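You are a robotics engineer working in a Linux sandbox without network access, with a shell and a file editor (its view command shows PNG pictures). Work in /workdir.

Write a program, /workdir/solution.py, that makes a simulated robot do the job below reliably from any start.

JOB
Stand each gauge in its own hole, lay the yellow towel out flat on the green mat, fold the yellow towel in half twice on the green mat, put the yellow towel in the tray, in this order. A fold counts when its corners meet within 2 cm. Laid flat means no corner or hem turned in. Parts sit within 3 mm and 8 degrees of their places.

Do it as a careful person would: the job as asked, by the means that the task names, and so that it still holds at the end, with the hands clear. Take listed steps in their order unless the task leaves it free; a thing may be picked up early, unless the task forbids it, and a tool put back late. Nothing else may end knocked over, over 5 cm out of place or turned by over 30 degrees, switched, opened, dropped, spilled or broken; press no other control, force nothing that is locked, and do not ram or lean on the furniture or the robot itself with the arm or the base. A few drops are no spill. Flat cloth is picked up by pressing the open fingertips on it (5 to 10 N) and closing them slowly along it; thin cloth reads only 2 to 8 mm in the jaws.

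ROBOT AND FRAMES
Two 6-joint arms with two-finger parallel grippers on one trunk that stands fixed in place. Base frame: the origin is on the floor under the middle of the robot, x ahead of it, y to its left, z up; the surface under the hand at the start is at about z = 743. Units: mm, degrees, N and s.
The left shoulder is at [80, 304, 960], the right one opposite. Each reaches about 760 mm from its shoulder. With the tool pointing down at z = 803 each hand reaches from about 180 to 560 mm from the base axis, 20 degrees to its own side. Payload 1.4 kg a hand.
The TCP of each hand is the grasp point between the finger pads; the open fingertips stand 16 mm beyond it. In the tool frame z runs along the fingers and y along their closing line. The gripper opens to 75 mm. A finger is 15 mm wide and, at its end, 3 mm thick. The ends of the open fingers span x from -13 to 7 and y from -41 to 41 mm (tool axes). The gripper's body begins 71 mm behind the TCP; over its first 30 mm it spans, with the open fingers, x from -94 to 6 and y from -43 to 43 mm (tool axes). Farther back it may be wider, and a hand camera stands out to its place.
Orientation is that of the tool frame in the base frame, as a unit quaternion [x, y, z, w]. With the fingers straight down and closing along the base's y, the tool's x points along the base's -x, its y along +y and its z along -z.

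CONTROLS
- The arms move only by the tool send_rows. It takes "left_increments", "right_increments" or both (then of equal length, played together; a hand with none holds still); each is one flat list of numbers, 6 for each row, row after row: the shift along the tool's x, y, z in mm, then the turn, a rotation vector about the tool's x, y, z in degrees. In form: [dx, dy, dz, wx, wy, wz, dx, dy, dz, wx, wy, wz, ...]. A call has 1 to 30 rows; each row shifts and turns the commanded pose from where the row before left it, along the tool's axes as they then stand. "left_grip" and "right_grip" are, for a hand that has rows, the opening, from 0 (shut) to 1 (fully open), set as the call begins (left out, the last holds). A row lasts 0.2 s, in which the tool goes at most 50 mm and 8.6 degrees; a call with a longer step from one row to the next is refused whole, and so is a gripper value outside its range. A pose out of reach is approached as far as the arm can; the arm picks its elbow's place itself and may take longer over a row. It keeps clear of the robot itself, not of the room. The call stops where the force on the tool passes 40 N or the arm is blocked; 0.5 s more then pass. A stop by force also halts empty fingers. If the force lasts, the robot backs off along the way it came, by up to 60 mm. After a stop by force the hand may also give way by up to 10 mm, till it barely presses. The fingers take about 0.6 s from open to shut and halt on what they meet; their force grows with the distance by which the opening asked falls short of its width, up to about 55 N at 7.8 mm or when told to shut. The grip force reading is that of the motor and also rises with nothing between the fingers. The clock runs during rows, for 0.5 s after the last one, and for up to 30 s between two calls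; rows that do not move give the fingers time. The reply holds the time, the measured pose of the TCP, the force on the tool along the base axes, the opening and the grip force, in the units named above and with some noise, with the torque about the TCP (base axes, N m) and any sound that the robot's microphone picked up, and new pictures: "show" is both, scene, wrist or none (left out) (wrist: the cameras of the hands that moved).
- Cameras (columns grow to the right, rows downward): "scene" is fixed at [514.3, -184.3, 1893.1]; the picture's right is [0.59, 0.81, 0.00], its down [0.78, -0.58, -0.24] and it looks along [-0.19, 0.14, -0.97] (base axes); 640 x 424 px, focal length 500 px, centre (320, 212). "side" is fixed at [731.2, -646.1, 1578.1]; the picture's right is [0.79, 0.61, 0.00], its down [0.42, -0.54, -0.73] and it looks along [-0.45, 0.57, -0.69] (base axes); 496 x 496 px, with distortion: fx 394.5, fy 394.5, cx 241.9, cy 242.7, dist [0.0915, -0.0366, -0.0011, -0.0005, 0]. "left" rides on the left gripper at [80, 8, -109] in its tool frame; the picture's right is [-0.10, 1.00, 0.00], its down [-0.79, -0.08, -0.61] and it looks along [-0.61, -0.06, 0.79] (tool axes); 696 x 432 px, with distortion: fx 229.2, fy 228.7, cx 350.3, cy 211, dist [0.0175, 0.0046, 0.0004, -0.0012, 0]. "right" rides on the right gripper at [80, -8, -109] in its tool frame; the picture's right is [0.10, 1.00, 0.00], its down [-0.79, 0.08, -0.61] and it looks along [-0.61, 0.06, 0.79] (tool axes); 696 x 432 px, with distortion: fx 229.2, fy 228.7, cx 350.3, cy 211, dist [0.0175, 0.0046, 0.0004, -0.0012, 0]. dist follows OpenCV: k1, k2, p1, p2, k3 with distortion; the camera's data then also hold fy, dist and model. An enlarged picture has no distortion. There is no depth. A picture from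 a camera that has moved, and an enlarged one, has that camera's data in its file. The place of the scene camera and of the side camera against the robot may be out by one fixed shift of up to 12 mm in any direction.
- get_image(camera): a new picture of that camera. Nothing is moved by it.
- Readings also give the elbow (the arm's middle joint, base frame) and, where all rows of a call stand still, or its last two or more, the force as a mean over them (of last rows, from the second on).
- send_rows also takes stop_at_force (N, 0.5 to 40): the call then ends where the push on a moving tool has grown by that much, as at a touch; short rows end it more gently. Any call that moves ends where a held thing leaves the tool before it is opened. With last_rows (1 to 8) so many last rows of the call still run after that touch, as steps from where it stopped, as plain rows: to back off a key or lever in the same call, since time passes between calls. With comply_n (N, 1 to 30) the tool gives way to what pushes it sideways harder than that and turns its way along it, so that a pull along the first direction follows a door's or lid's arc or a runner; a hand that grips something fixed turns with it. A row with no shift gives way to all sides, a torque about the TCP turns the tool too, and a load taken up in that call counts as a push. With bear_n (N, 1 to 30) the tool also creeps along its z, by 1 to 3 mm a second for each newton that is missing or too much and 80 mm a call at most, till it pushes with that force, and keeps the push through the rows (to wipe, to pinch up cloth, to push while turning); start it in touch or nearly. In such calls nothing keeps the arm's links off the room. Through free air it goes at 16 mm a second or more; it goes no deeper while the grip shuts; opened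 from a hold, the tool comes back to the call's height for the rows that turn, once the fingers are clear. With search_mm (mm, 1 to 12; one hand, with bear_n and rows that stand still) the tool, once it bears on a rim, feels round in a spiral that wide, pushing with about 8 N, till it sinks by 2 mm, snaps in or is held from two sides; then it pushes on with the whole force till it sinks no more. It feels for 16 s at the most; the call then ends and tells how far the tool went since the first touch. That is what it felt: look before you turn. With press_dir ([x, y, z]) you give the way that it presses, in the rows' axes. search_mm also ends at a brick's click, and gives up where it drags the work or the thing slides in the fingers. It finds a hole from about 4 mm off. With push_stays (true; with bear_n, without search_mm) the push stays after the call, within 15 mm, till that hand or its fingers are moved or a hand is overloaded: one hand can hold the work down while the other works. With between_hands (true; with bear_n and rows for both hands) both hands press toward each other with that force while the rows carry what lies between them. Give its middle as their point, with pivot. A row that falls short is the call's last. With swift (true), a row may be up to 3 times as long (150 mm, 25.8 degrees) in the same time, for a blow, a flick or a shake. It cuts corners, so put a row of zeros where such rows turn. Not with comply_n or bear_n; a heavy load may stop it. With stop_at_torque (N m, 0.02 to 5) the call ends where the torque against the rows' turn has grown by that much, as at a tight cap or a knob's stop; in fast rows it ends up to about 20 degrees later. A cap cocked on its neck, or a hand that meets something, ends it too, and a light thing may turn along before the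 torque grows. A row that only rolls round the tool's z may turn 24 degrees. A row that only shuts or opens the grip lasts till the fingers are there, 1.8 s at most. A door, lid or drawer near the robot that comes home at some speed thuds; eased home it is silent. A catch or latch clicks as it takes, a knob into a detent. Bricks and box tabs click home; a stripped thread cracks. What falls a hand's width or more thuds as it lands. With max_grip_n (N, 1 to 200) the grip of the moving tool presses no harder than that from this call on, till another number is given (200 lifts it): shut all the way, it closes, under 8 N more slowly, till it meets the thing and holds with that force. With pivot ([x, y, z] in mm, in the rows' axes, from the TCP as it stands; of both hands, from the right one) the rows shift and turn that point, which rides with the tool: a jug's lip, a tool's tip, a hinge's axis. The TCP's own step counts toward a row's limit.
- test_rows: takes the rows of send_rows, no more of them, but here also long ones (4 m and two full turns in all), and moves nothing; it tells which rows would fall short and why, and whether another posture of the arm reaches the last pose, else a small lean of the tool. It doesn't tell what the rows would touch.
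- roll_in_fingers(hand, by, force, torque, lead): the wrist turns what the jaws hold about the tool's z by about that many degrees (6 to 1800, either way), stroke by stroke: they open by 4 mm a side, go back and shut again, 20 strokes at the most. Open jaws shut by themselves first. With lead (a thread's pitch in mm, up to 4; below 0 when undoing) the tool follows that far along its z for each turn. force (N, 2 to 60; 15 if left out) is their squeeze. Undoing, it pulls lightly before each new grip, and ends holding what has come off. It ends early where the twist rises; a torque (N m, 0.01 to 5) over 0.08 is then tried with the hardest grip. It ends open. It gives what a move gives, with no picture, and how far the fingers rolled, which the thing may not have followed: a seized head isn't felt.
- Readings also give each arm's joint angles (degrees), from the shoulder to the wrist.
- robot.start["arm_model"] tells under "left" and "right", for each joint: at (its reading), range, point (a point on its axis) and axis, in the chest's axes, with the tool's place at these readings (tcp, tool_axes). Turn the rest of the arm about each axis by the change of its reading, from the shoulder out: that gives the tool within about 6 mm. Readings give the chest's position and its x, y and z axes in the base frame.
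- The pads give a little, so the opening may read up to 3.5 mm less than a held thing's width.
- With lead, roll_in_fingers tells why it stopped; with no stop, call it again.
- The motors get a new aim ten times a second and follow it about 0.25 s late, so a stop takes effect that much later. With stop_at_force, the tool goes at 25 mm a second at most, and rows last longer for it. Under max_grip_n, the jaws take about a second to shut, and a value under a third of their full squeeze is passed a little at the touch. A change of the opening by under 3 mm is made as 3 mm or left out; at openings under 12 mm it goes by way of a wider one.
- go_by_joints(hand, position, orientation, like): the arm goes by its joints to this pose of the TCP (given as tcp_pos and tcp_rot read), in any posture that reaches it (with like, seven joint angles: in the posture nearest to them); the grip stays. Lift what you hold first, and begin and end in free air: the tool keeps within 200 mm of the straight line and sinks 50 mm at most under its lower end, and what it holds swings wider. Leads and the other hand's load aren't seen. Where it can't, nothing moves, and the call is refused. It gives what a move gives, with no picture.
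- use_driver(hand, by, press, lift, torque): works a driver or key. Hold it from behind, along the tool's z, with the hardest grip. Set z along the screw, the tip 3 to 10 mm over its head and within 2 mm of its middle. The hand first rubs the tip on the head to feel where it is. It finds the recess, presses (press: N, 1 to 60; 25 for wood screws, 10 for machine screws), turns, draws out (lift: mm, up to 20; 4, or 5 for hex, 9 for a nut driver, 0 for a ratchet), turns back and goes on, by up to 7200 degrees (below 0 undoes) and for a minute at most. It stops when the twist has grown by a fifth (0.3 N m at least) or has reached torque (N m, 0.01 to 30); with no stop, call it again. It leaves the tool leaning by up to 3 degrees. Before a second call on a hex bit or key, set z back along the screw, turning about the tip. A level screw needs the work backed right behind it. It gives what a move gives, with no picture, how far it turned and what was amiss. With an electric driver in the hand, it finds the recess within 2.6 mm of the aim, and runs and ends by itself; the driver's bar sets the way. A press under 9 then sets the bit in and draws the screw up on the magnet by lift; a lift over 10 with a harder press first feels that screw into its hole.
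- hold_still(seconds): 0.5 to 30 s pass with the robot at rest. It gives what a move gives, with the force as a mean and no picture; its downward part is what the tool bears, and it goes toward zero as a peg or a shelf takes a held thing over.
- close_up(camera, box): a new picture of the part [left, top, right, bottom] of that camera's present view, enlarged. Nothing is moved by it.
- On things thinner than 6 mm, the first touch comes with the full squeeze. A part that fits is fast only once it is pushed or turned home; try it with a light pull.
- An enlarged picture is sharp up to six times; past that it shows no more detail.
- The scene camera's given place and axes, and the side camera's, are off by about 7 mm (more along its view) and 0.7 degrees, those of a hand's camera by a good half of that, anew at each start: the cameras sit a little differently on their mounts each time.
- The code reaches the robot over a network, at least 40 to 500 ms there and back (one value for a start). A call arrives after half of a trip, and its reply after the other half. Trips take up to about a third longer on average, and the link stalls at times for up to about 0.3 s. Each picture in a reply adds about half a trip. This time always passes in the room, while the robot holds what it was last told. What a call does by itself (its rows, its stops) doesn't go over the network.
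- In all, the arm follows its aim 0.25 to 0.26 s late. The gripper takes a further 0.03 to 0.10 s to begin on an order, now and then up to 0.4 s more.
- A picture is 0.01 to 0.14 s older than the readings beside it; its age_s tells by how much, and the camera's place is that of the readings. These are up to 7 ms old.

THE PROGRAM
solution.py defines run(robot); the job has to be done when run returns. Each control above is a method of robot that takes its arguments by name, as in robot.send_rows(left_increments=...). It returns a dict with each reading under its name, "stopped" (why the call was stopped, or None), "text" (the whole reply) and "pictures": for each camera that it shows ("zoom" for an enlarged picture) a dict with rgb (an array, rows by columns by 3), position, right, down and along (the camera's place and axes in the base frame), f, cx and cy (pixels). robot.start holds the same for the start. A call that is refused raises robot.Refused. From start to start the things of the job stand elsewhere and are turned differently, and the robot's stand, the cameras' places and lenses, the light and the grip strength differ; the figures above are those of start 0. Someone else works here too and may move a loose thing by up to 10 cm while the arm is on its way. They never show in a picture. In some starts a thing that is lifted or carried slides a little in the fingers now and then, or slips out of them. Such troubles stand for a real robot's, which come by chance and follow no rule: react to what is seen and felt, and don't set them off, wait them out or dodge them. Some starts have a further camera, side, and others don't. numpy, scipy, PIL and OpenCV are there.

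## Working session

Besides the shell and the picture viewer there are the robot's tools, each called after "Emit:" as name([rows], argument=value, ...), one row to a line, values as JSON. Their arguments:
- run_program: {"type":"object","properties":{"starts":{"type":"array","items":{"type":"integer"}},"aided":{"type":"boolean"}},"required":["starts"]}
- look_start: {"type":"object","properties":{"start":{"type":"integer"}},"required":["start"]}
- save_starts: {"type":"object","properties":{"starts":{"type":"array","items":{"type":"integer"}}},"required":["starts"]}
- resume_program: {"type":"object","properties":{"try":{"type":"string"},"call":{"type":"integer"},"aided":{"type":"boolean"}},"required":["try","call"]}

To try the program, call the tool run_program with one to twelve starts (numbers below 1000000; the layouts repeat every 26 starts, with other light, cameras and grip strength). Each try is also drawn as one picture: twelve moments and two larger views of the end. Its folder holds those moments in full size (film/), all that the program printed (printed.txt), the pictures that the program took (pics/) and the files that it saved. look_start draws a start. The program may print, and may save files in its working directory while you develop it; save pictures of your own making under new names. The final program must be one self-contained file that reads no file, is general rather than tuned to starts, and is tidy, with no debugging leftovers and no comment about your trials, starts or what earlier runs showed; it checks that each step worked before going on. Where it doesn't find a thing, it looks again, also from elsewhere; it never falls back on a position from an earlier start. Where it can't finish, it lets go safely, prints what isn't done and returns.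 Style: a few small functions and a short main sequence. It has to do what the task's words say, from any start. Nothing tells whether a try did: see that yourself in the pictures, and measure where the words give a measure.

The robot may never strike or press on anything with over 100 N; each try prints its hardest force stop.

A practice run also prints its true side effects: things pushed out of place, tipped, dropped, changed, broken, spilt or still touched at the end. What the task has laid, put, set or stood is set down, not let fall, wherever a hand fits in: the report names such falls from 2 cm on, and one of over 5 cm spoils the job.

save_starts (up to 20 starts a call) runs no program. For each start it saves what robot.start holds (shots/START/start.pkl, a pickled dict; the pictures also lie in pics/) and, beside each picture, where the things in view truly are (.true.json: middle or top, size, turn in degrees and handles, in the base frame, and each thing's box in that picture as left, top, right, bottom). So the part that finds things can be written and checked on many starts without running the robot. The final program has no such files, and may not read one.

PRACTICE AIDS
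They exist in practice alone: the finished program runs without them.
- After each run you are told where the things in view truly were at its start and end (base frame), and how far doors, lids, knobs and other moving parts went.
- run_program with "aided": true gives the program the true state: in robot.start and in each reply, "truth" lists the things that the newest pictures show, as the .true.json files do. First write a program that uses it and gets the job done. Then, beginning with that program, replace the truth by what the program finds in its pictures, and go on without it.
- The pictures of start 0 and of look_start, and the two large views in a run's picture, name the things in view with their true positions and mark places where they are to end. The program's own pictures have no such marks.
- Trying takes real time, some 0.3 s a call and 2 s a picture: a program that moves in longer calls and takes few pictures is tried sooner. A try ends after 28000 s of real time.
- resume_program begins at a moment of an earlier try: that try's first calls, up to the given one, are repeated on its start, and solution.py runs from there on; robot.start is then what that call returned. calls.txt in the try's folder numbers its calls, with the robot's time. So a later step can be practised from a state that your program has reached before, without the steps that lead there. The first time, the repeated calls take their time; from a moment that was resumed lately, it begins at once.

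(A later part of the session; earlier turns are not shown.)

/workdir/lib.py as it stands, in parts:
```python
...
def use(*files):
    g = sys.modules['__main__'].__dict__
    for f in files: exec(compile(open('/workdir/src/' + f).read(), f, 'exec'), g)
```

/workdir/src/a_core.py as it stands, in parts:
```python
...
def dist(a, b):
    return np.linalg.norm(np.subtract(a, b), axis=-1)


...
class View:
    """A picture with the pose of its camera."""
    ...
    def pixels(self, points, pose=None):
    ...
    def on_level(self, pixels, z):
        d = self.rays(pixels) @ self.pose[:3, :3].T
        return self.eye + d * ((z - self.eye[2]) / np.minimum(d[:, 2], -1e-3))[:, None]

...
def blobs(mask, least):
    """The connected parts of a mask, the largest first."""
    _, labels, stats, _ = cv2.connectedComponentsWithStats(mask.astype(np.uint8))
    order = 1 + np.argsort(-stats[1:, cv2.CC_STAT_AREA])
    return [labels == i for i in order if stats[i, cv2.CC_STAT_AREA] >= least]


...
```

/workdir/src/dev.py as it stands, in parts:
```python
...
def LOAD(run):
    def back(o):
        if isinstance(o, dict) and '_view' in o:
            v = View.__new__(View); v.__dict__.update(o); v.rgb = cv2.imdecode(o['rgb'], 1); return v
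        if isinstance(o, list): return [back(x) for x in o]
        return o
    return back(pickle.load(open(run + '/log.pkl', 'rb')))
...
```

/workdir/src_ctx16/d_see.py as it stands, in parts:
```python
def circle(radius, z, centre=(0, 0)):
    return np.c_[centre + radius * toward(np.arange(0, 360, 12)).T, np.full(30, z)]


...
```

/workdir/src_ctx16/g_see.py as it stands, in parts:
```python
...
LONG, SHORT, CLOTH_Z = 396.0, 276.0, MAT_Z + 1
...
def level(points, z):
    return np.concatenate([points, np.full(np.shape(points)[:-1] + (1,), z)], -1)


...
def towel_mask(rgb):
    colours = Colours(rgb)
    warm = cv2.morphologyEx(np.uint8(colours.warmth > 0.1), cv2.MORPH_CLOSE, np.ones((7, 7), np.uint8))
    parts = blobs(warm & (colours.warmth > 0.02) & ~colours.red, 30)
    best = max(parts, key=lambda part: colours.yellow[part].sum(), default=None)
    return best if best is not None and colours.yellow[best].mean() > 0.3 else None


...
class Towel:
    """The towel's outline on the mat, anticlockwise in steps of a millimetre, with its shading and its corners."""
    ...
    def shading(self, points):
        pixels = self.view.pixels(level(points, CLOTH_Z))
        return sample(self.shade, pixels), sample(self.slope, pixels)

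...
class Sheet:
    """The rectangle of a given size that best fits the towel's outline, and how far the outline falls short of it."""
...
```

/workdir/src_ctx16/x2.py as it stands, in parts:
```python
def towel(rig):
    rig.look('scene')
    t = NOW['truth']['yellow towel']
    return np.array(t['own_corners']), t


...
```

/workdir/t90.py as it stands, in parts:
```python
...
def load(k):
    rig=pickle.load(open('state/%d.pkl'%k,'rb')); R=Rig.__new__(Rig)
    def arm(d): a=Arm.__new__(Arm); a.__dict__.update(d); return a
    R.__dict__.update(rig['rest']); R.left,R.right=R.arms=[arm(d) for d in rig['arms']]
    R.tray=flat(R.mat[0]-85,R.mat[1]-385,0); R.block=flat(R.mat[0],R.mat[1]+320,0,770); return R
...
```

```bash
cd /workdir && cat lib.py && cat > w1.py <<'EOF'
import lib,sys,glob,numpy as np,cv2,pickle,re
lib.use('a_core.py','b_calib.py','c_plan.py','d_see.py','e_gauges.py','g_see.py','h_hold.py','i_fold.py','j_main.py','dev.py','y0.py','y4.py')
out=[]
for d in sorted(glob.glob('runs/1[012]*_start*')):
    try: L=LOAD(d)
    except Exception as e: continue
    for k,e in enumerate([e for e in L if e[0]=='towel']):
        t=e[3].get('yellow towel')
        if not t: continue
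        C=np.array(t['own_corners']); m=dist(C[:,None],C).max()
        if m<80:
            v=e[2][0]; out.append((d[5:],k,v.__dict__,C,m,t)); print(d[5:],k,int(m),np.round(t['centre']),v.rgb.shape, np.round(v.eye))
pickle.dump(out,open('quarters.pkl','wb'))
EOF
python3 w1.py
```

```text
import sys, glob, pickle, json
def use(*files):
    g = sys.modules['__main__'].__dict__
    for f in files: exec(compile(open('/workdir/src/' + f).read(), f, 'exec'), g)
105_start8 2 19 [ 396. -124.  747.] (424, 640, 3) [ 489.  390. 2219.]
110_start8 2 15 [ 380. -120.  747.] (424, 640, 3) [ 489.  390. 2219.]
111_start8 0 15 [ 380. -120.  747.] (424, 640, 3) [ 489.  390. 2219.]
111_start8 1 26 [ 172. -545.  906.] (424, 640, 3) [ 489.  390. 2219.]
112_start8 0 15 [ 380. -120.  747.] (424, 640, 3) [ 489.  390. 2219.]
112_start8 1 21 [ 393. -441.  748.] (424, 640, 3) [ 489.  390. 2219.]
113_start5 2 6 [ 376. -124.  747.] (424, 640, 3) [ 729.  162. 1900.]
113_start5 3 8 [ 407. -444.  748.] (424, 640, 3) [ 729.  162. 1900.]
114_start13 5 16 [ 419. -121.  747.] (424, 640, 3) [ 858.   86. 1836.]
114_start13 6 17 [ 447. -441.  748.] (424, 640, 3) [ 858.   86. 1836.]
114_start16 12 46 [ 420. -179.  747.] (424, 640, 3) [ 484. -182. 1949.]
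114_start16 13 42 [ 456. -480.  751.] (424, 640, 3) [ 484. -182. 1949.]
114_start17 7 17 [379. -79. 747.] (424, 640, 3) [ 563.  343. 1847.]
114_start17 8 35 [ 415. -381.  749.] (424, 640, 3) [ 563.  343. 1847.]
114_start18 10 12 [ 416. -115.  747.] (424, 640, 3) [ 799. -229. 1861.]
114_start18 11 15 [ 445. -440.  748.] (424, 640, 3) [ 799. -229. 1861.]
114_start22 10 68 [ 371. -116.  748.] (424, 640, 3) [ 740.  218. 2224.]
114_start22 11 74 [ 410. -458.  752.] (424, 640, 3) [ 740.  218. 2224.]
114_start23 10 39 [ 412. -157.  747.] (424, 640, 3) [ 672.  -88. 1850.]
114_start24 8 12 [373. -59. 747.] (424, 640, 3) [ 472. -199. 1891.]
114_start24 9 12 [ 401. -399.  750.] (424, 640, 3) [ 472. -199. 1891.]
125_start12 12 18 [ 416. -163.  747.] (424, 640, 3) [ 571. -460. 1857.]
125_start12 13 31 [ 439. -475.  749.] (424, 640, 3) [ 571. -460. 1857.]
125_start2 9 19 [ 372. -165.  747.] (424, 640, 3) [ 258. -503. 2230.]
125_start2 10 23 [ 399. -489.  748.] (424, 640, 3) [ 258. -503. 2230.]
125_start3 14 13 [ 418. -124.  747.] (424, 640, 3) [ 633. -211. 1905.]
125_start3 15 25 [ 449. -439.  748.] (424, 640, 3) [ 633. -211. 1905.]
125_start6 10 20 [ 378. -164.  747.] (424, 640, 3) [ 153. -289. 1894.]
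125_start6 11 24 [ 415. -486.  748.] (424, 640, 3) [ 153. -289. 1894.]
125_start7 13 11 [417. -16. 747.] (424, 640, 3) [ 516. -303. 1884.]
125_start7 14 13 [ 451. -337.  748.] (424, 640, 3) [ 516. -303. 1884.]
125_start8 6 10 [ 378. -120.  747.] (424, 640, 3) [ 489.  390. 2219.]
125_start8 7 9 [ 414. -434.  747.] (424, 640, 3) [ 489.  390. 2219.]
126_start13 17 12 [ 418. -103.  746.] (424, 640, 3) [ 857.   86. 1836.]
126_start13 18 18 [ 446. -439.  748.] (424, 640, 3) [ 857.   86. 1836.]
126_start15 12 52 [ 427. -182.  747.] (424, 640, 3) [ 783. -148. 1841.]
126_start15 13 67 [ 419. -242.  758.] (424, 640, 3) [ 783. -148. 1841.]
126_start16 18 37 [ 414. -164.  747.] (424, 640, 3) [ 484. -182. 1949.]
126_start16 19 36 [ 444. -487.  748.] (424, 640, 3) [ 484. -182. 1949.]
126_start19 9 10 [ 416. -211.  747.] (424, 640, 3) [ 793. -280. 1853.]
126_start19 10 17 [ 444. -547.  749.] (424, 640, 3) [ 793. -280. 1853.]
126_start22 10 10 [ 372. -125.  747.] (424, 640, 3) [ 740.  217. 2224.]
126_start22 11 29 [ 412. -455.  748.] (424, 640, 3) [ 740.  217. 2224.]
126_start23 8 18 [ 421. -163.  748.] (424, 640, 3) [ 672.  -88. 1850.]
126_start23 9 35 [ 441. -494.  749.] (424, 640, 3) [ 672.  -88. 1850.]
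126_start24 7 12 [376. -66. 747.] (424, 640, 3) [ 472. -199. 1891.]
126_start24 8 17 [ 409. -393.  749.] (424, 640, 3) [ 472. -199. 1891.]
```

```bash
cd /workdir && cat > w2.py <<'EOF'
import lib,sys,glob,numpy as np,cv2,pickle,re
lib.use('a_core.py','b_calib.py','c_plan.py','d_see.py','e_gauges.py','g_see.py','h_hold.py','i_fold.py','j_main.py','dev.py','y0.py','y4.py')
Q=pickle.load(open('quarters.pkl','rb')); ims=[]
sel=[q for q in Q if q[0][:3] in ('114','125','126') and q[4]<60]
a,b=int(sys.argv[1]),int(sys.argv[2])
for name,k,d,C,m,t in sel[a:b]:
    v=View.__new__(View); v.__dict__.update(d)
    tw=Towel('scene',v,towel_mask(v.rgb)); sh=Sheet(tw,(SHORT/2,LONG/2))
    g=np.arange(-110,20,0.5); u,w=np.meshgrid(g,g)
    pts=sh.corners[2]+u[...,None]*sh.axes[1]+w[...,None]*sh.axes[0]
    px=v.pixels(level(pts,CLOTH_Z)).astype(np.float32)
    R=np.log(v.rgb[...,:2].mean(2).astype(np.float32)+10)
    im=cv2.remap(R,px[...,0],px[...,1],cv2.INTER_LINEAR); im=np.clip((im-np.median(im[40:150,40:150]))*500+150,0,255).astype(np.uint8)
    im=cv2.cvtColor(im,cv2.COLOR_GRAY2BGR)
    for j,p in enumerate(C[np.argsort(C[:,2])]):
        p=v.on_level(v.pixels(p[None]),CLOTH_Z)[0][:2]-sh.corners[2]
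        cv2.circle(im,(int((p@sh.axes[1]+110)*2),int((p@sh.axes[0]+110)*2)),2,[(255,0,0),(255,200,0),(0,200,0),(0,0,255)][j],-1)
    cv2.putText(im,'%s:%d %d'%(name.replace('_start',':'),k,m),(3,14),0,0.5,(0,0,255),1); ims.append(im)
n=6
while len(ims)%n: ims.append(ims[0]*0)
cv2.imwrite('v/a.png',np.vstack([np.hstack(ims[i:i+n]) for i in range(0,len(ims),n)])); print(len(sel))
EOF
python3 w2.py 10 34
```

```text
36
```

View /workdir/v/a.png

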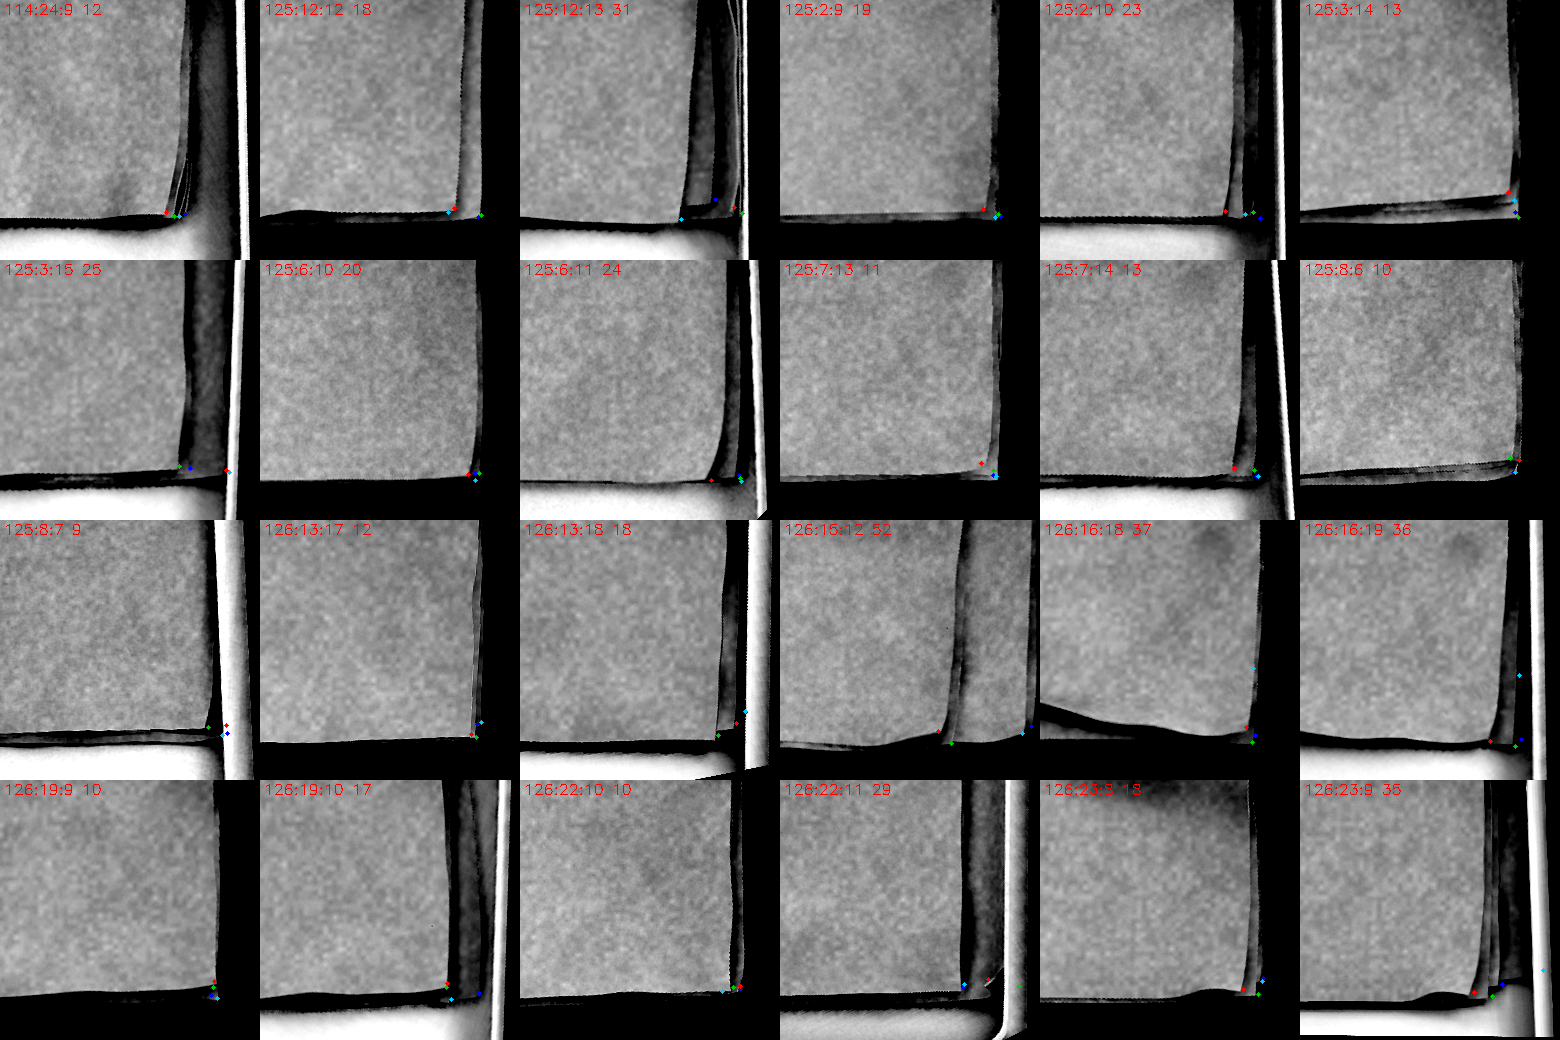

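```bash
cd /workdir && cat > w3.py <<'EOF'
import lib,sys,glob,numpy as np,cv2,pickle,re
lib.use('a_core.py','b_calib.py','c_plan.py','d_see.py','e_gauges.py','g_see.py','h_hold.py','i_fold.py','j_main.py','dev.py','y0.py','y4.py')
Q=pickle.load(open('quarters.pkl','rb')); ims=[]
sel=[q for q in Q if q[0][:3] in ('113','114','125','126') and q[4]<60]
def top_layer(towel, sheet):
    grid = np.stack(np.meshgrid(np.arange(-90, 91), np.arange(-130, 131), indexing="ij"), -1)
    shade, slope = towel.shading(sheet.middle + grid @ sheet.axes)
    even = ndimage.binary_opening(slope < THR, np.ones((7, 7)))
    top = blobs(even, 1)[0]
    return grid, top, shade
THR=float(sys.argv[1])
for name,k,d,C,m,t in sel:
    v=View.__new__(View); v.__dict__.update(d)
    tw=Towel('scene',v,towel_mask(v.rgb)); sh=Sheet(tw,(SHORT/2,LONG/2))
    grid,top,shade=top_layer(tw,sh)
    P_=grid[top]; c=P_[P_.sum(1).argmax()]+2
    rim=(tw.rim-sh.middle)@sh.axes.T; tipp=rim[rim.sum(1).argmax()]
    # ends near the corner
    band=(rim[:,0]>c[0]-25); yout=rim[band,1].max(); band=(rim[:,1]>c[1]-25); xout=rim[band,0].max()
    b=(np.abs(rim[:,0]-c[0]+25)<10); y0=np.median(rim[b&(rim[:,1]<0),1]); b=(np.abs(rim[:,1]-c[1]+25)<10); x0=np.median(rim[b&(rim[:,0]<0),0])
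    Cl=(C[:,:2]-sh.middle)@sh.axes.T
    # hem side strip
    xs=np.array([grid[top[:,j],j,0].max() if top[:,j].any() else -99 for j in range(top.shape[1])]); ys=grid[0,:,1]
    ro=np.array([rim[(np.abs(rim[:,1]-y)<2),0].max() if (np.abs(rim[:,1]-y)<2).any() else -99 for y in ys]); mid=(ys>-75)&(ys<c[1]-10)
    print('%-14s'%(name.replace('_start',':')+':%d'%k),'true %2d'%m,'spanxyz',np.ptp(np.c_[Cl,C[:,2]],axis=0).astype(int),'| tip-top %2d'%dist(tipp,c),'dx %2d dy %2d'%(xout-c[0],yout-c[1]),'Ltop %d Wtop %d'%(c[1]-y0,c[0]-x0),'Lout %d'%(yout-y0),'strip %d'%(ro-xs-2)[mid].max(),'area %.2f'%(top.sum()/138/198))
    im=np.clip((shade-np.median(shade[top]))*400+150,0,255).astype(np.uint8); im=cv2.cvtColor(im,cv2.COLOR_GRAY2BGR)
    im[top&~ndimage.binary_erosion(top)]=(0,255,0); cv2.circle(im,(int(c[1]+130),int(c[0]+90)),2,(0,0,255),-1); cv2.circle(im,(int(tipp[1]+130),int(tipp[0]+90)),2,(255,0,0),-1)
    cv2.putText(im,'%s:%d %d'%(name.replace('_start',':'),k,m),(3,14),0,0.5,(0,0,255),1); ims.append(im)
n=6
while len(ims)%n: ims.append(ims[0]*0)
cv2.imwrite('v/a.png',np.vstack([np.hstack(ims[i:i+n]) for i in range(0,len(ims),n)])); print(len(sel))
EOF
python3 w3.py 0.012
```

```text
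113:5:2        true  6 spanxyz [4 4 3] | tip-top  9 dx 14 dy  7 Ltop 191 Wtop 126 Lout 199 strip 19 area 0.67
113:5:3        true  8 spanxyz [2 8 3] | tip-top 12 dx 12 dy 15 Ltop 184 Wtop 129 Lout 200 strip 30 area 0.69
114:13:5       true 16 spanxyz [ 4 11 15] | tip-top 10 dx 14 dy  9 Ltop 189 Wtop 124 Lout 199 strip 21 area 0.73
114:13:6       true 17 spanxyz [ 4 15 14] | tip-top 17 dx 13 dy 21 Ltop 179 Wtop 124 Lout 200 strip 19 area 0.74
114:16:12      true 46 spanxyz [31 41 20] | tip-top 34 dx 19 dy 31 Ltop 177 Wtop 120 Lout 209 strip 18 area 0.81
114:16:13      true 42 spanxyz [24 37 30] | tip-top 30 dx 16 dy 29 Ltop 161 Wtop 124 Lout 190 strip 16 area 0.64
114:17:7       true 17 spanxyz [ 5 15 13] | tip-top 20 dx 10 dy 22 Ltop 179 Wtop 131 Lout 202 strip 16 area 0.74
114:17:8       true 35 spanxyz [ 5 33 12] | tip-top 28 dx  6 dy 28 Ltop 167 Wtop 132 Lout 196 strip 11 area 0.72
114:18:10      true 12 spanxyz [ 3  3 12] | tip-top  2 dx  7 dy  2 Ltop 197 Wtop 132 Lout 200 strip 25 area 0.81
114:18:11      true 15 spanxyz [ 1  3 15] | tip-top 30 dx 33 dy  5 Ltop 191 Wtop 107 Lout 196 strip 44 area 0.51
114:23:10      true 39 spanxyz [25 30 25] | tip-top 34 dx 36 dy 16 Ltop 185 Wtop 102 Lout 201 strip 37 area 0.68
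114:24:8       true 12 spanxyz [ 2 10  7] | tip-top  7 dx  5 dy  9 Ltop 190 Wtop 132 Lout 200 strip 23 area 0.72
114:24:9       true 12 spanxyz [1 9 8] | tip-top 26 dx 29 dy  8 Ltop 172 Wtop 109 Lout 181 strip 41 area 0.65
125:12:12      true 18 spanxyz [ 4 15  9] | tip-top 14 dx  9 dy 13 Ltop 186 Wtop 130 Lout 199 strip 30 area 0.72
125:12:13      true 31 spanxyz [10 28 20] | tip-top 32 dx  3 dy 33 Ltop 165 Wtop 137 Lout 199 strip 8 area 0.66
125:2:9        true 19 spanxyz [ 6 11 14] | tip-top 10 dx  9 dy  8 Ltop 190 Wtop 131 Lout 199 strip 13 area 0.84
125:2:10       true 23 spanxyz [ 5 18 14] | tip-top 17 dx  9 dy 17 Ltop 179 Wtop 131 Lout 197 strip 19 area 0.73
125:3:14       true 13 spanxyz [12  4  6] | tip-top 14 dx 15 dy  9 Ltop 189 Wtop 129 Lout 199 strip 21 area 0.74
125:3:15       true 25 spanxyz [ 2 24  7] | tip-top 26 dx  8 dy 28 Ltop 174 Wtop 132 Lout 203 strip 24 area 0.77
125:6:10       true 20 spanxyz [ 6  7 19] | tip-top  8 dx  5 dy 10 Ltop 190 Wtop 135 Lout 201 strip 11 area 0.75
125:6:11       true 24 spanxyz [ 5 13 21] | tip-top 17 dx  2 dy 21 Ltop 178 Wtop 137 Lout 199 strip 83 area 0.65
125:7:13       true 11 spanxyz [6 8 6] | tip-top 11 dx  6 dy 12 Ltop 187 Wtop 133 Lout 199 strip 12 area 0.71
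125:7:14       true 13 spanxyz [ 4 12  6] | tip-top 16 dx  5 dy 18 Ltop 177 Wtop 134 Lout 196 strip 26 area 0.71
125:8:6        true 10 spanxyz [6 5 8] | tip-top  9 dx 11 dy  8 Ltop 191 Wtop 132 Lout 200 strip 25 area 0.63
125:8:7        true  9 spanxyz [5 8 8] | tip-top 26 dx  8 dy 26 Ltop 171 Wtop 135 Lout 197 strip 23 area 0.63
126:13:17      true 12 spanxyz [9 5 9] | tip-top  2 dx  4 dy  5 Ltop 194 Wtop 139 Lout 200 strip 23 area 0.72
126:13:18      true 18 spanxyz [13 11  8] | tip-top 11 dx  3 dy 14 Ltop 186 Wtop 143 Lout 201 strip 20 area 0.72
126:15:12      true 52 spanxyz [11 49 18] | tip-top 43 dx 15 dy 46 Ltop 170 Wtop 129 Lout 216 strip 15 area 0.68
126:16:18      true 37 spanxyz [36  6 16] | tip-top  9 dx 10 dy  6 Ltop 192 Wtop 131 Lout 199 strip 41 area 0.71
126:16:19      true 36 spanxyz [35 12 12] | tip-top 13 dx  7 dy 15 Ltop 184 Wtop 133 Lout 199 strip 42 area 0.71
126:19:9       true 10 spanxyz [ 6  3 10] | tip-top  9 dx 10 dy  5 Ltop 191 Wtop 130 Lout 197 strip 21 area 0.76
126:19:10      true 17 spanxyz [ 6 15  9] | tip-top 19 dx  9 dy 20 Ltop 177 Wtop 132 Lout 197 strip 32 area 0.70
126:22:10      true 10 spanxyz [2 8 9] | tip-top 18 dx 13 dy 20 Ltop 181 Wtop 126 Lout 201 strip 36 area 0.70
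126:22:11      true 29 spanxyz [ 1 29 14] | tip-top 24 dx 13 dy 23 Ltop 179 Wtop 128 Lout 202 strip 20 area 0.70
126:23:8       true 18 spanxyz [ 8 10 12] | tip-top 12 dx 13 dy 11 Ltop 188 Wtop 124 Lout 199 strip 17 area 0.67
126:23:9       true 35 spanxyz [12 31 11] | tip-top 28 dx 14 dy 28 Ltop 175 Wtop 126 Lout 203 strip 17 area 0.67
126:24:7       true 12 spanxyz [ 1  3 12] | tip-top  4 dx  5 dy  5 Ltop 193 Wtop 134 Lout 198 strip 23 area 0.72
126:24:8       true 17 spanxyz [ 6 13  9] | tip-top 16 dx  3 dy 18 Ltop 173 Wtop 138 Lout 191 strip 89 area 0.58
38
```

View /workdir/v/a.png

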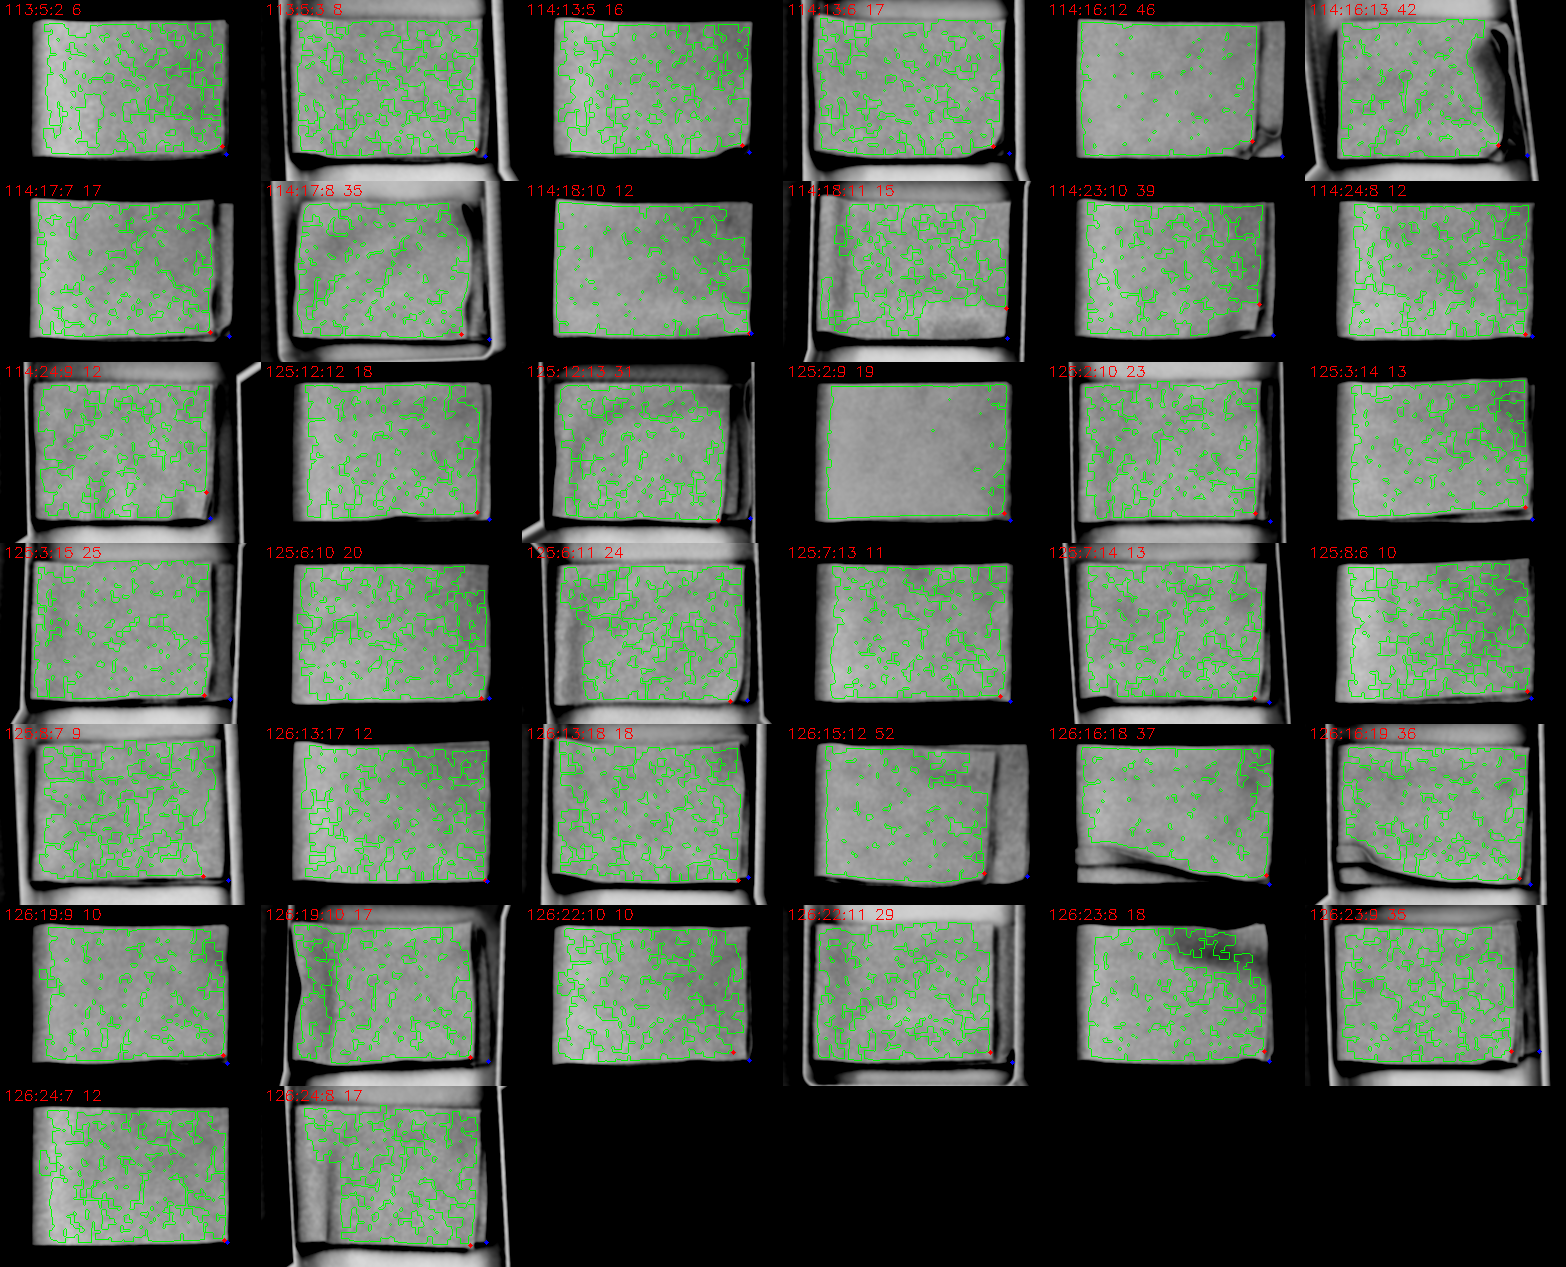

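```bash
cd /workdir && python3 w3.py 0.024 | cut -c1-125
```

```text
113:5:2        true  6 spanxyz [4 4 3] | tip-top  8 dx 12 dy  7 Ltop 191 Wtop 128 Lout 199 strip 8 area 0.87
113:5:3        true  8 spanxyz [2 8 3] | tip-top 11 dx  8 dy 16 Ltop 183 Wtop 133 Lout 200 strip 7 area 1.01
114:13:5       true 16 spanxyz [ 4 11 15] | tip-top  9 dx 15 dy  6 Ltop 192 Wtop 123 Lout 199 strip 11 area 0.91
114:13:6       true 17 spanxyz [ 4 15 14] | tip-top 17 dx 12 dy 21 Ltop 179 Wtop 125 Lout 200 strip 10 area 1.01
114:16:12      true 46 spanxyz [31 41 20] | tip-top 35 dx 13 dy 35 Ltop 173 Wtop 126 Lout 209 strip 12 area 0.84
114:16:13      true 42 spanxyz [24 37 30] | tip-top 31 dx 12 dy 31 Ltop 159 Wtop 128 Lout 190 strip 2 area 0.95
114:17:7       true 17 spanxyz [ 5 15 13] | tip-top 18 dx 11 dy 20 Ltop 181 Wtop 130 Lout 202 strip 8 area 0.85
114:17:8       true 35 spanxyz [ 5 33 12] | tip-top 24 dx  2 dy 24 Ltop 171 Wtop 136 Lout 196 strip 2 area 0.98
114:18:10      true 12 spanxyz [ 3  3 12] | tip-top  2 dx  7 dy  2 Ltop 197 Wtop 132 Lout 200 strip 6 area 0.93
114:18:11      true 15 spanxyz [ 1  3 15] | tip-top  4 dx  6 dy  6 Ltop 190 Wtop 134 Lout 196 strip 7 area 1.03
114:23:10      true 39 spanxyz [25 30 25] | tip-top 20 dx 11 dy 20 Ltop 180 Wtop 127 Lout 200 strip 11 area 0.85
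114:24:8       true 12 spanxyz [ 2 10  7] | tip-top  7 dx  4 dy  9 Ltop 190 Wtop 133 Lout 200 strip 4 area 0.89
114:24:9       true 12 spanxyz [1 9 8] | tip-top  8 dx  4 dy 12 Ltop 168 Wtop 134 Lout 181 strip 4 area 0.95
125:12:12      true 18 spanxyz [ 4 15  9] | tip-top 13 dx  7 dy 13 Ltop 186 Wtop 132 Lout 199 strip 8 area 0.86
125:12:13      true 31 spanxyz [10 28 20] | tip-top 30 dx  3 dy 31 Ltop 167 Wtop 137 Lout 199 strip 2 area 0.82
125:2:9        true 19 spanxyz [ 6 11 14] | tip-top  7 dx  6 dy  7 Ltop 191 Wtop 134 Lout 199 strip 6 area 0.90
125:2:10       true 23 spanxyz [ 5 18 14] | tip-top 16 dx  5 dy 18 Ltop 178 Wtop 135 Lout 197 strip 4 area 0.87
125:3:14       true 13 spanxyz [12  4  6] | tip-top 13 dx 14 dy  6 Ltop 192 Wtop 129 Lout 199 strip 13 area 0.89
125:3:15       true 25 spanxyz [ 2 24  7] | tip-top 23 dx  7 dy 25 Ltop 177 Wtop 133 Lout 202 strip 7 area 0.99
125:6:10       true 20 spanxyz [ 6  7 19] | tip-top  5 dx  4 dy  7 Ltop 193 Wtop 136 Lout 201 strip 4 area 0.94
125:6:11       true 24 spanxyz [ 5 13 21] | tip-top 13 dx  3 dy 17 Ltop 182 Wtop 136 Lout 199 strip 2 area 1.00
125:7:13       true 11 spanxyz [6 8 6] | tip-top  6 dx  5 dy  7 Ltop 192 Wtop 134 Lout 199 strip 5 area 0.89
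125:7:14       true 13 spanxyz [ 4 12  6] | tip-top 11 dx  5 dy 13 Ltop 182 Wtop 134 Lout 196 strip 11 area 0.98
125:8:6        true 10 spanxyz [6 5 8] | tip-top  8 dx 11 dy  5 Ltop 194 Wtop 132 Lout 200 strip 10 area 0.90
125:8:7        true  9 spanxyz [5 8 8] | tip-top  9 dx  8 dy  8 Ltop 189 Wtop 136 Lout 197 strip 7 area 0.99
126:13:17      true 12 spanxyz [9 5 9] | tip-top  2 dx  4 dy  4 Ltop 195 Wtop 139 Lout 200 strip 4 area 0.93
126:13:18      true 18 spanxyz [13 11  8] | tip-top 11 dx  2 dy 14 Ltop 186 Wtop 144 Lout 201 strip 7 area 1.02
126:15:12      true 52 spanxyz [11 49 18] | tip-top 44 dx 11 dy 47 Ltop 169 Wtop 133 Lout 216 strip 8 area 0.80
126:16:18      true 37 spanxyz [36  6 16] | tip-top  7 dx  8 dy  6 Ltop 192 Wtop 133 Lout 199 strip 34 area 0.82
126:16:19      true 36 spanxyz [35 12 12] | tip-top 12 dx  4 dy 16 Ltop 183 Wtop 136 Lout 199 strip 40 area 0.82
126:19:9       true 10 spanxyz [ 6  3 10] | tip-top  8 dx  9 dy  2 Ltop 194 Wtop 130 Lout 197 strip 7 area 0.91
126:19:10      true 17 spanxyz [ 6 15  9] | tip-top 17 dx  8 dy 18 Ltop 179 Wtop 132 Lout 197 strip 8 area 0.97
126:22:10      true 10 spanxyz [2 8 9] | tip-top  4 dx  5 dy  8 Ltop 193 Wtop 132 Lout 202 strip 7 area 0.91
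126:22:11      true 29 spanxyz [ 1 29 14] | tip-top 21 dx  6 dy 22 Ltop 180 Wtop 135 Lout 202 strip 6 area 0.96
126:23:8       true 18 spanxyz [ 8 10 12] | tip-top  7 dx  7 dy 12 Ltop 187 Wtop 130 Lout 199 strip 7 area 0.88
126:23:9       true 35 spanxyz [12 31 11] | tip-top 31 dx  6 dy 30 Ltop 173 Wtop 134 Lout 203 strip 6 area 0.85
126:24:7       true 12 spanxyz [ 1  3 12] | tip-top  2 dx  5 dy  2 Ltop 196 Wtop 134 Lout 198 strip 4 area 0.92
126:24:8       true 17 spanxyz [ 6 13  9] | tip-top 14 dx  1 dy 15 Ltop 176 Wtop 140 Lout 191 strip 44 area 0.98
38
```

View /workdir/v/a.png

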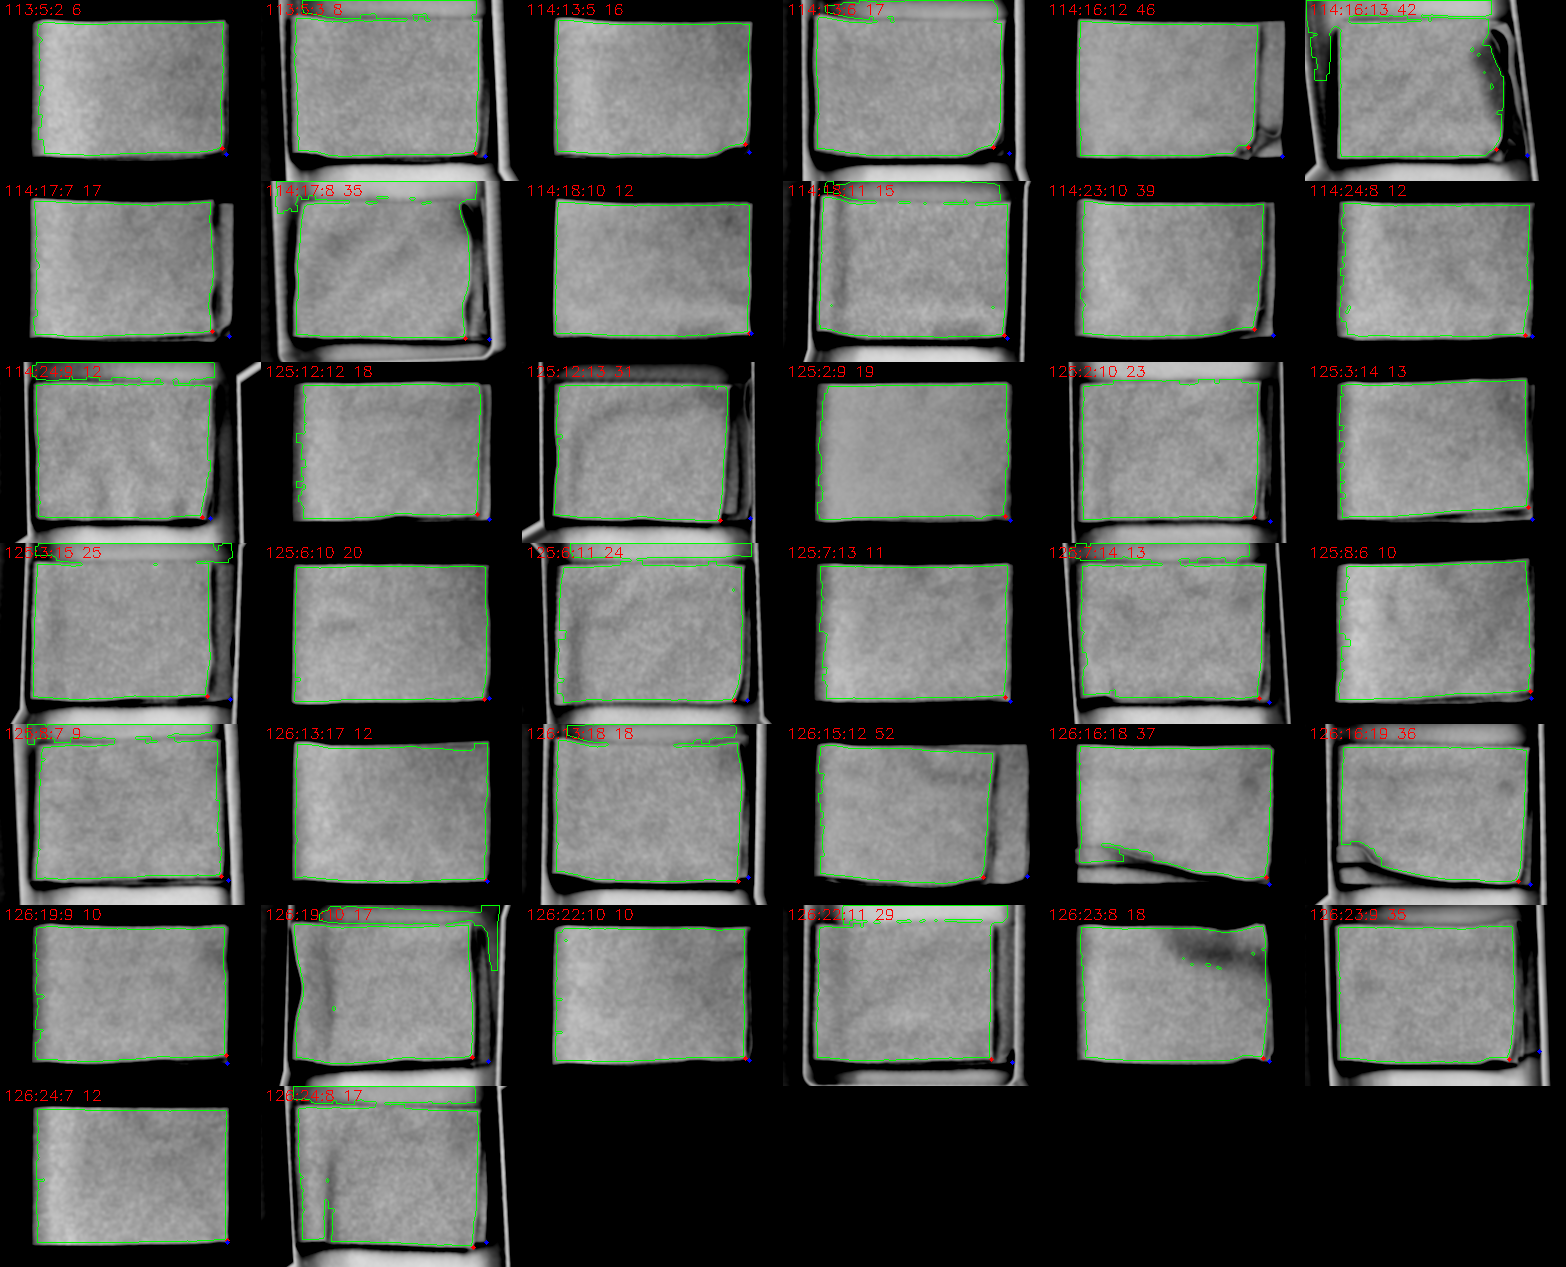

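```bash
cd /workdir && for s in 125_start2 125_start3 125_start6 125_start7 125_start8 125_start12 126_start13 126_start19 126_start22 126_start23 126_start24; do echo == $s; grep -E "SCOOP|clamped| laid max|truly| in max| corner " runs/$s/out.txt | tail -8 | cut -d']' -f2- | cut -c1-120; done
```

```text
== 125_start2
 SCOOP seen 23.84 length 364.73
  clamped max 381 [[4, 5, 0], [-4, -5, 14], [-2, -373, 30], [4, -362, 39]] [398 -23] 2.6
  corner [-7.1 15.9] 13.86 true [[2, 6], [-6, -5]]
  laid max 25 [[2, 1, 0], [-2, -1, 11], [0, -2, 11], [-7, -11, 20]] [412 -57] 2.6
  truly max 19 [[1, 1, 0], [-1, -1, 10], [0, -3, 10], [-4, -10, 14]] [411 -57] 
  clamped max 19 [[1, 1, 0], [-1, -1, 10], [0, -3, 10], [-4, -10, 14]] [410 -54] 13.3
  in max 23 [[2, 1, 1], [-2, -1, 13], [-1, -5, 12], [-3, -16, 15]] [ 464 -394] 13.3
  truly max 23 [[2, 2, 1], [-2, -2, 13], [-1, -6, 12], [-3, -16, 15]] [ 464 -394] 
== 125_start3
 SCOOP seen 30.7 length 360.73
  clamped max 375 [[-1, 0, 0], [1, 0, 6], [-5, -373, 37], [0, -373, 40]] [443  31] 2.9
  corner [-6.5  9.3] 16.83 true [[0, 2], [-3, 3]]
  laid max 16 [[0, 0, 0], [0, 0, 6], [-7, 0, 8], [-13, -4, 10]] [455 -16] 2.7
  truly max 13 [[-1, 0, 0], [1, 0, 6], [-7, -1, 5], [-11, -4, 6]] [455 -15] 
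  clamped max 13 [[-1, 0, 0], [1, 0, 6], [-7, 0, 5], [-11, -4, 6]] [453  -7] 4.0
  in max 25 [[0, 0, 7], [0, 0, 13], [0, -19, 5], [-2, -24, 6]] [ 507 -334] 4.2
  truly max 25 [[0, 0, 6], [0, 0, 12], [-1, -19, 5], [-2, -24, 6]] [ 508 -334] 
== 125_start6
 SCOOP seen 29.78 length 364.51
  clamped max 380 [[-1, 1, 0], [1, -1, 10], [-7, -377, 32], [-2, -376, 38]] [401 -20] 2.8
  corner [-4.3 22.8] 16.8 true [[-4, -3], [-6, 0]]
  laid max 33 [[-1, 1, 0], [1, -1, 10], [-2, 0, 18], [-8, -12, 30]] [412 -58] 2.8
  truly max 20 [[0, 0, 0], [0, 0, 5], [-2, 1, 5], [-5, -5, 19]] [412 -57] 
  clamped max 20 [[0, 0, 0], [0, 0, 5], [-2, 2, 5], [-5, -4, 19]] [412 -57] 11.2
  in max 25 [[-1, 0, 1], [1, 0, 5], [-1, 0, 7], [-5, -13, 22]] [ 482 -395] 9.8
  truly max 24 [[0, 0, 1], [0, 0, 5], [-1, 0, 7], [-4, -12, 22]] [ 482 -395] 
== 125_start7
 SCOOP seen 24.89 length 362.89
  clamped max 370 [[0, 0, 0], [0, 0, 7], [-4, -367, 36], [1, -368, 41]] [445 129] 2.7
  corner [-5.4 18.1] 11.77 true [[-3, 0], [-5, 1]]
  laid max 34 [[0, 0, 0], [0, 0, 6], [-12, -13, 30], [-8, -8, 33]] [456  91] 2.8
  truly max 11 [[0, 0, 0], [0, 0, 2], [-2, -1, 4], [-6, -8, 6]] [456  91] 
  clamped max 10 [[0, 0, 0], [0, 0, 2], [-2, -1, 4], [-5, -7, 6]] [456  91] 12.3
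  in max 13 [[0, 0, 1], [0, 0, 3], [-3, -1, 5], [-5, -11, 7]] [ 523 -247] 12.2
  truly max 13 [[0, 0, 1], [0, 0, 3], [-2, -1, 5], [-4, -11, 7]] [ 523 -246] 
== 125_start8
 SCOOP seen 39.54 length 362.51
  clamped max 378 [[0, -1, 2], [0, 1, 9], [-2, -374, 33], [-3, -375, 35]] [401  29] 2.5
  corner [-6.1 19.3] 16.18 true [[-5, -2], [-6, -5]]
  laid max 12 [[0, -1, 1], [0, 1, 8], [-5, 3, 11], [-7, 0, 11]] [414 -15] 2.8
  truly max 10 [[0, -1, 1], [0, 1, 8], [-5, 3, 9], [-6, 0, 9]] [414 -14] 
  clamped max 10 [[0, -1, 1], [0, 1, 8], [-5, 3, 9], [-6, 0, 10]] [414 -14] 11.5
  in max 9 [[0, 0, 2], [0, 0, 9], [-4, 3, 10], [-3, -5, 10]] [ 481 -343] 10.2
  truly max 9 [[0, 0, 2], [0, 0, 9], [-4, 3, 10], [-3, -5, 10]] [ 481 -343] 
== 125_start12
 SCOOP seen 25.69 length 360.08
  clamped max 378 [[0, 1, 1], [0, -1, 6], [-4, -376, 31], [1, -368, 37]] [446 -17] 2.6
  corner [-5.8 20.7] 13.15 true [[-3, 1], [-2, 3]]
  laid max 25 [[0, 0, 1], [0, 0, 6], [-3, -14, 3], [-6, -18, 17]] [458 -54] 2.8
  truly max 18 [[0, 0, 1], [0, 0, 6], [-1, -15, 3], [-3, -15, 10]] [457 -53] 
  clamped max 16 [[0, 0, 1], [0, 0, 6], [-1, -14, 3], [-3, -13, 10]] [457 -53] 11.9
  in max 31 [[1, 2, 24], [-1, -2, 28], [-6, -11, 8], [3, -27, 12]] [ 503 -384] 11.6
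  truly max 31 [[1, 2, 24], [-1, -2, 28], [-6, -10, 8], [3, -26, 12]] [ 503 -384] 
== 126_start13
 SCOOP seen 35.74 length 360.6
  clamped max 374 [[0, -1, 8], [0, 1, 9], [0, -371, 30], [-1, -369, 34]] [444  28] 2.5
  corner [-6.8 24.8] 13.5 true [[-5, -2], [-6, -6]]
  laid max 18 [[0, -1, 8], [0, 1, 10], [6, -1, 22], [6, -5, 25]] [448   1] 2.5
  truly max 12 [[0, -1, 2], [0, 1, 4], [9, -1, 9], [8, -4, 11]] [448   3] 
  clamped max 13 [[0, 0, 1], [0, 0, 3], [9, -1, 9], [9, -3, 10]] [448   3] 12.0
  in max 18 [[0, 0, 3], [0, 0, 5], [14, -10, 11], [8, -1, 11]] [ 500 -342] 11.2
  truly max 18 [[0, 0, 3], [0, 0, 5], [13, -10, 11], [7, -1, 11]] [ 500 -342] 
== 126_start19
 SCOOP seen 29.75 length 361.53
  clamped max 379 [[-1, 0, 0], [1, 0, 2], [-6, -377, 34], [-1, -371, 37]] [443 -71] 2.5
  corner [-13.2  18.5] 18.47 true [[1, 4], [5, 6]]
  laid max 17 [[-1, -1, 0], [1, 1, 2], [-4, -1, 10], [-7, -2, 16]] [ 452 -103] 2.5
  truly max 10 [[0, -1, 0], [0, 1, 2], [-4, -1, 4], [-5, -2, 10]] [ 451 -103] 
  clamped max 9 [[0, -1, 0], [0, 1, 2], [-3, 0, 4], [-4, 0, 9]] [ 451 -102] 4.2
  in max 17 [[-2, 7, 1], [2, -7, 3], [-2, -10, 5], [-4, -8, 10]] [ 503 -451] 3.9
  truly max 17 [[-1, 7, 1], [1, -7, 3], [-3, -8, 5], [-4, -7, 10]] [ 504 -450] 
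== 126_start22
 SCOOP seen 34.23 length 362.53
  clamped max 380 [[0, 2, 0], [0, -2, 14], [-1, -376, 29], [3, -365, 33]] [395  12] 2.3
  corner [-10.7  25.8] 17.37 true [[-6, 0], [-6, -4]]
  laid max 11 [[0, 0, 0], [0, 0, 9], [2, -8, 6], [-1, -3, 11]] [404 -16] 2.3
  truly max 10 [[0, 0, 0], [0, 0, 9], [2, -8, 6], [0, -2, 9]] [404 -16] 
  clamped max 10 [[0, 0, 0], [0, 0, 9], [2, -9, 6], [0, -2, 9]] [404 -15] 4.3
  in max 29 [[0, 5, 8], [0, -5, 19], [0, -23, 5], [0, -21, 8]] [ 471 -354] 4.3
  truly max 29 [[0, 5, 8], [0, -5, 19], [0, -23, 5], [0, -21, 8]] [ 471 -354] 
== 126_start23
 SCOOP seen 30.26 length 364.01
  clamped max 378 [[0, 1, 3], [0, -1, 7], [2, -375, 28], [3, -375, 33]] [448 -16] 2.7
  corner [-6.  13.5] 14.66 true [[-4, -1], [-5, 2]]
  laid max 17 [[0, 0, 2], [0, 0, 3], [7, -2, 5], [4, -11, 14]] [457 -57] 2.7
  truly max 18 [[0, 0, 1], [0, 0, 3], [7, -2, 3], [7, -10, 13]] [457 -57] 
  clamped max 19 [[0, 0, 1], [0, 0, 2], [7, -3, 4], [6, -12, 13]] [456 -46] 3.9
  in max 35 [[2, -10, 3], [-2, 10, 4], [9, -15, 4], [8, -21, 15]] [ 499 -396] 3.9
  truly max 35 [[3, -10, 3], [-3, 10, 4], [9, -15, 4], [8, -21, 14]] [ 500 -396] 
== 126_start24
 SCOOP seen 25.32 length 363.86
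  clamped max 383 [[-1, 1, 0], [1, -1, 1], [0, -380, 32], [4, -369, 33]] [399  83] 2.7
  corner [-5.  10.7] 15.95 true [[-2, 6], [-5, 9]]
  laid max 31 [[0, 1, 0], [0, -1, 1], [0, -2, 13], [-4, -5, 30]] [412  40] 2.7
  truly max 12 [[0, 0, 0], [0, 0, 1], [0, -3, 8], [0, -1, 12]] [410  41] 
  clamped max 12 [[0, 0, 0], [0, 0, 1], [0, -3, 8], [0, 0, 12]] [410  41] 11.9
  in max 17 [[0, 0, 1], [0, 0, 3], [0, -4, 10], [5, -14, 10]] [ 476 -301] 11.9
  truly max 17 [[0, 0, 1], [0, 0, 3], [0, -4, 10], [6, -13, 10]] [ 476 -301] 
```

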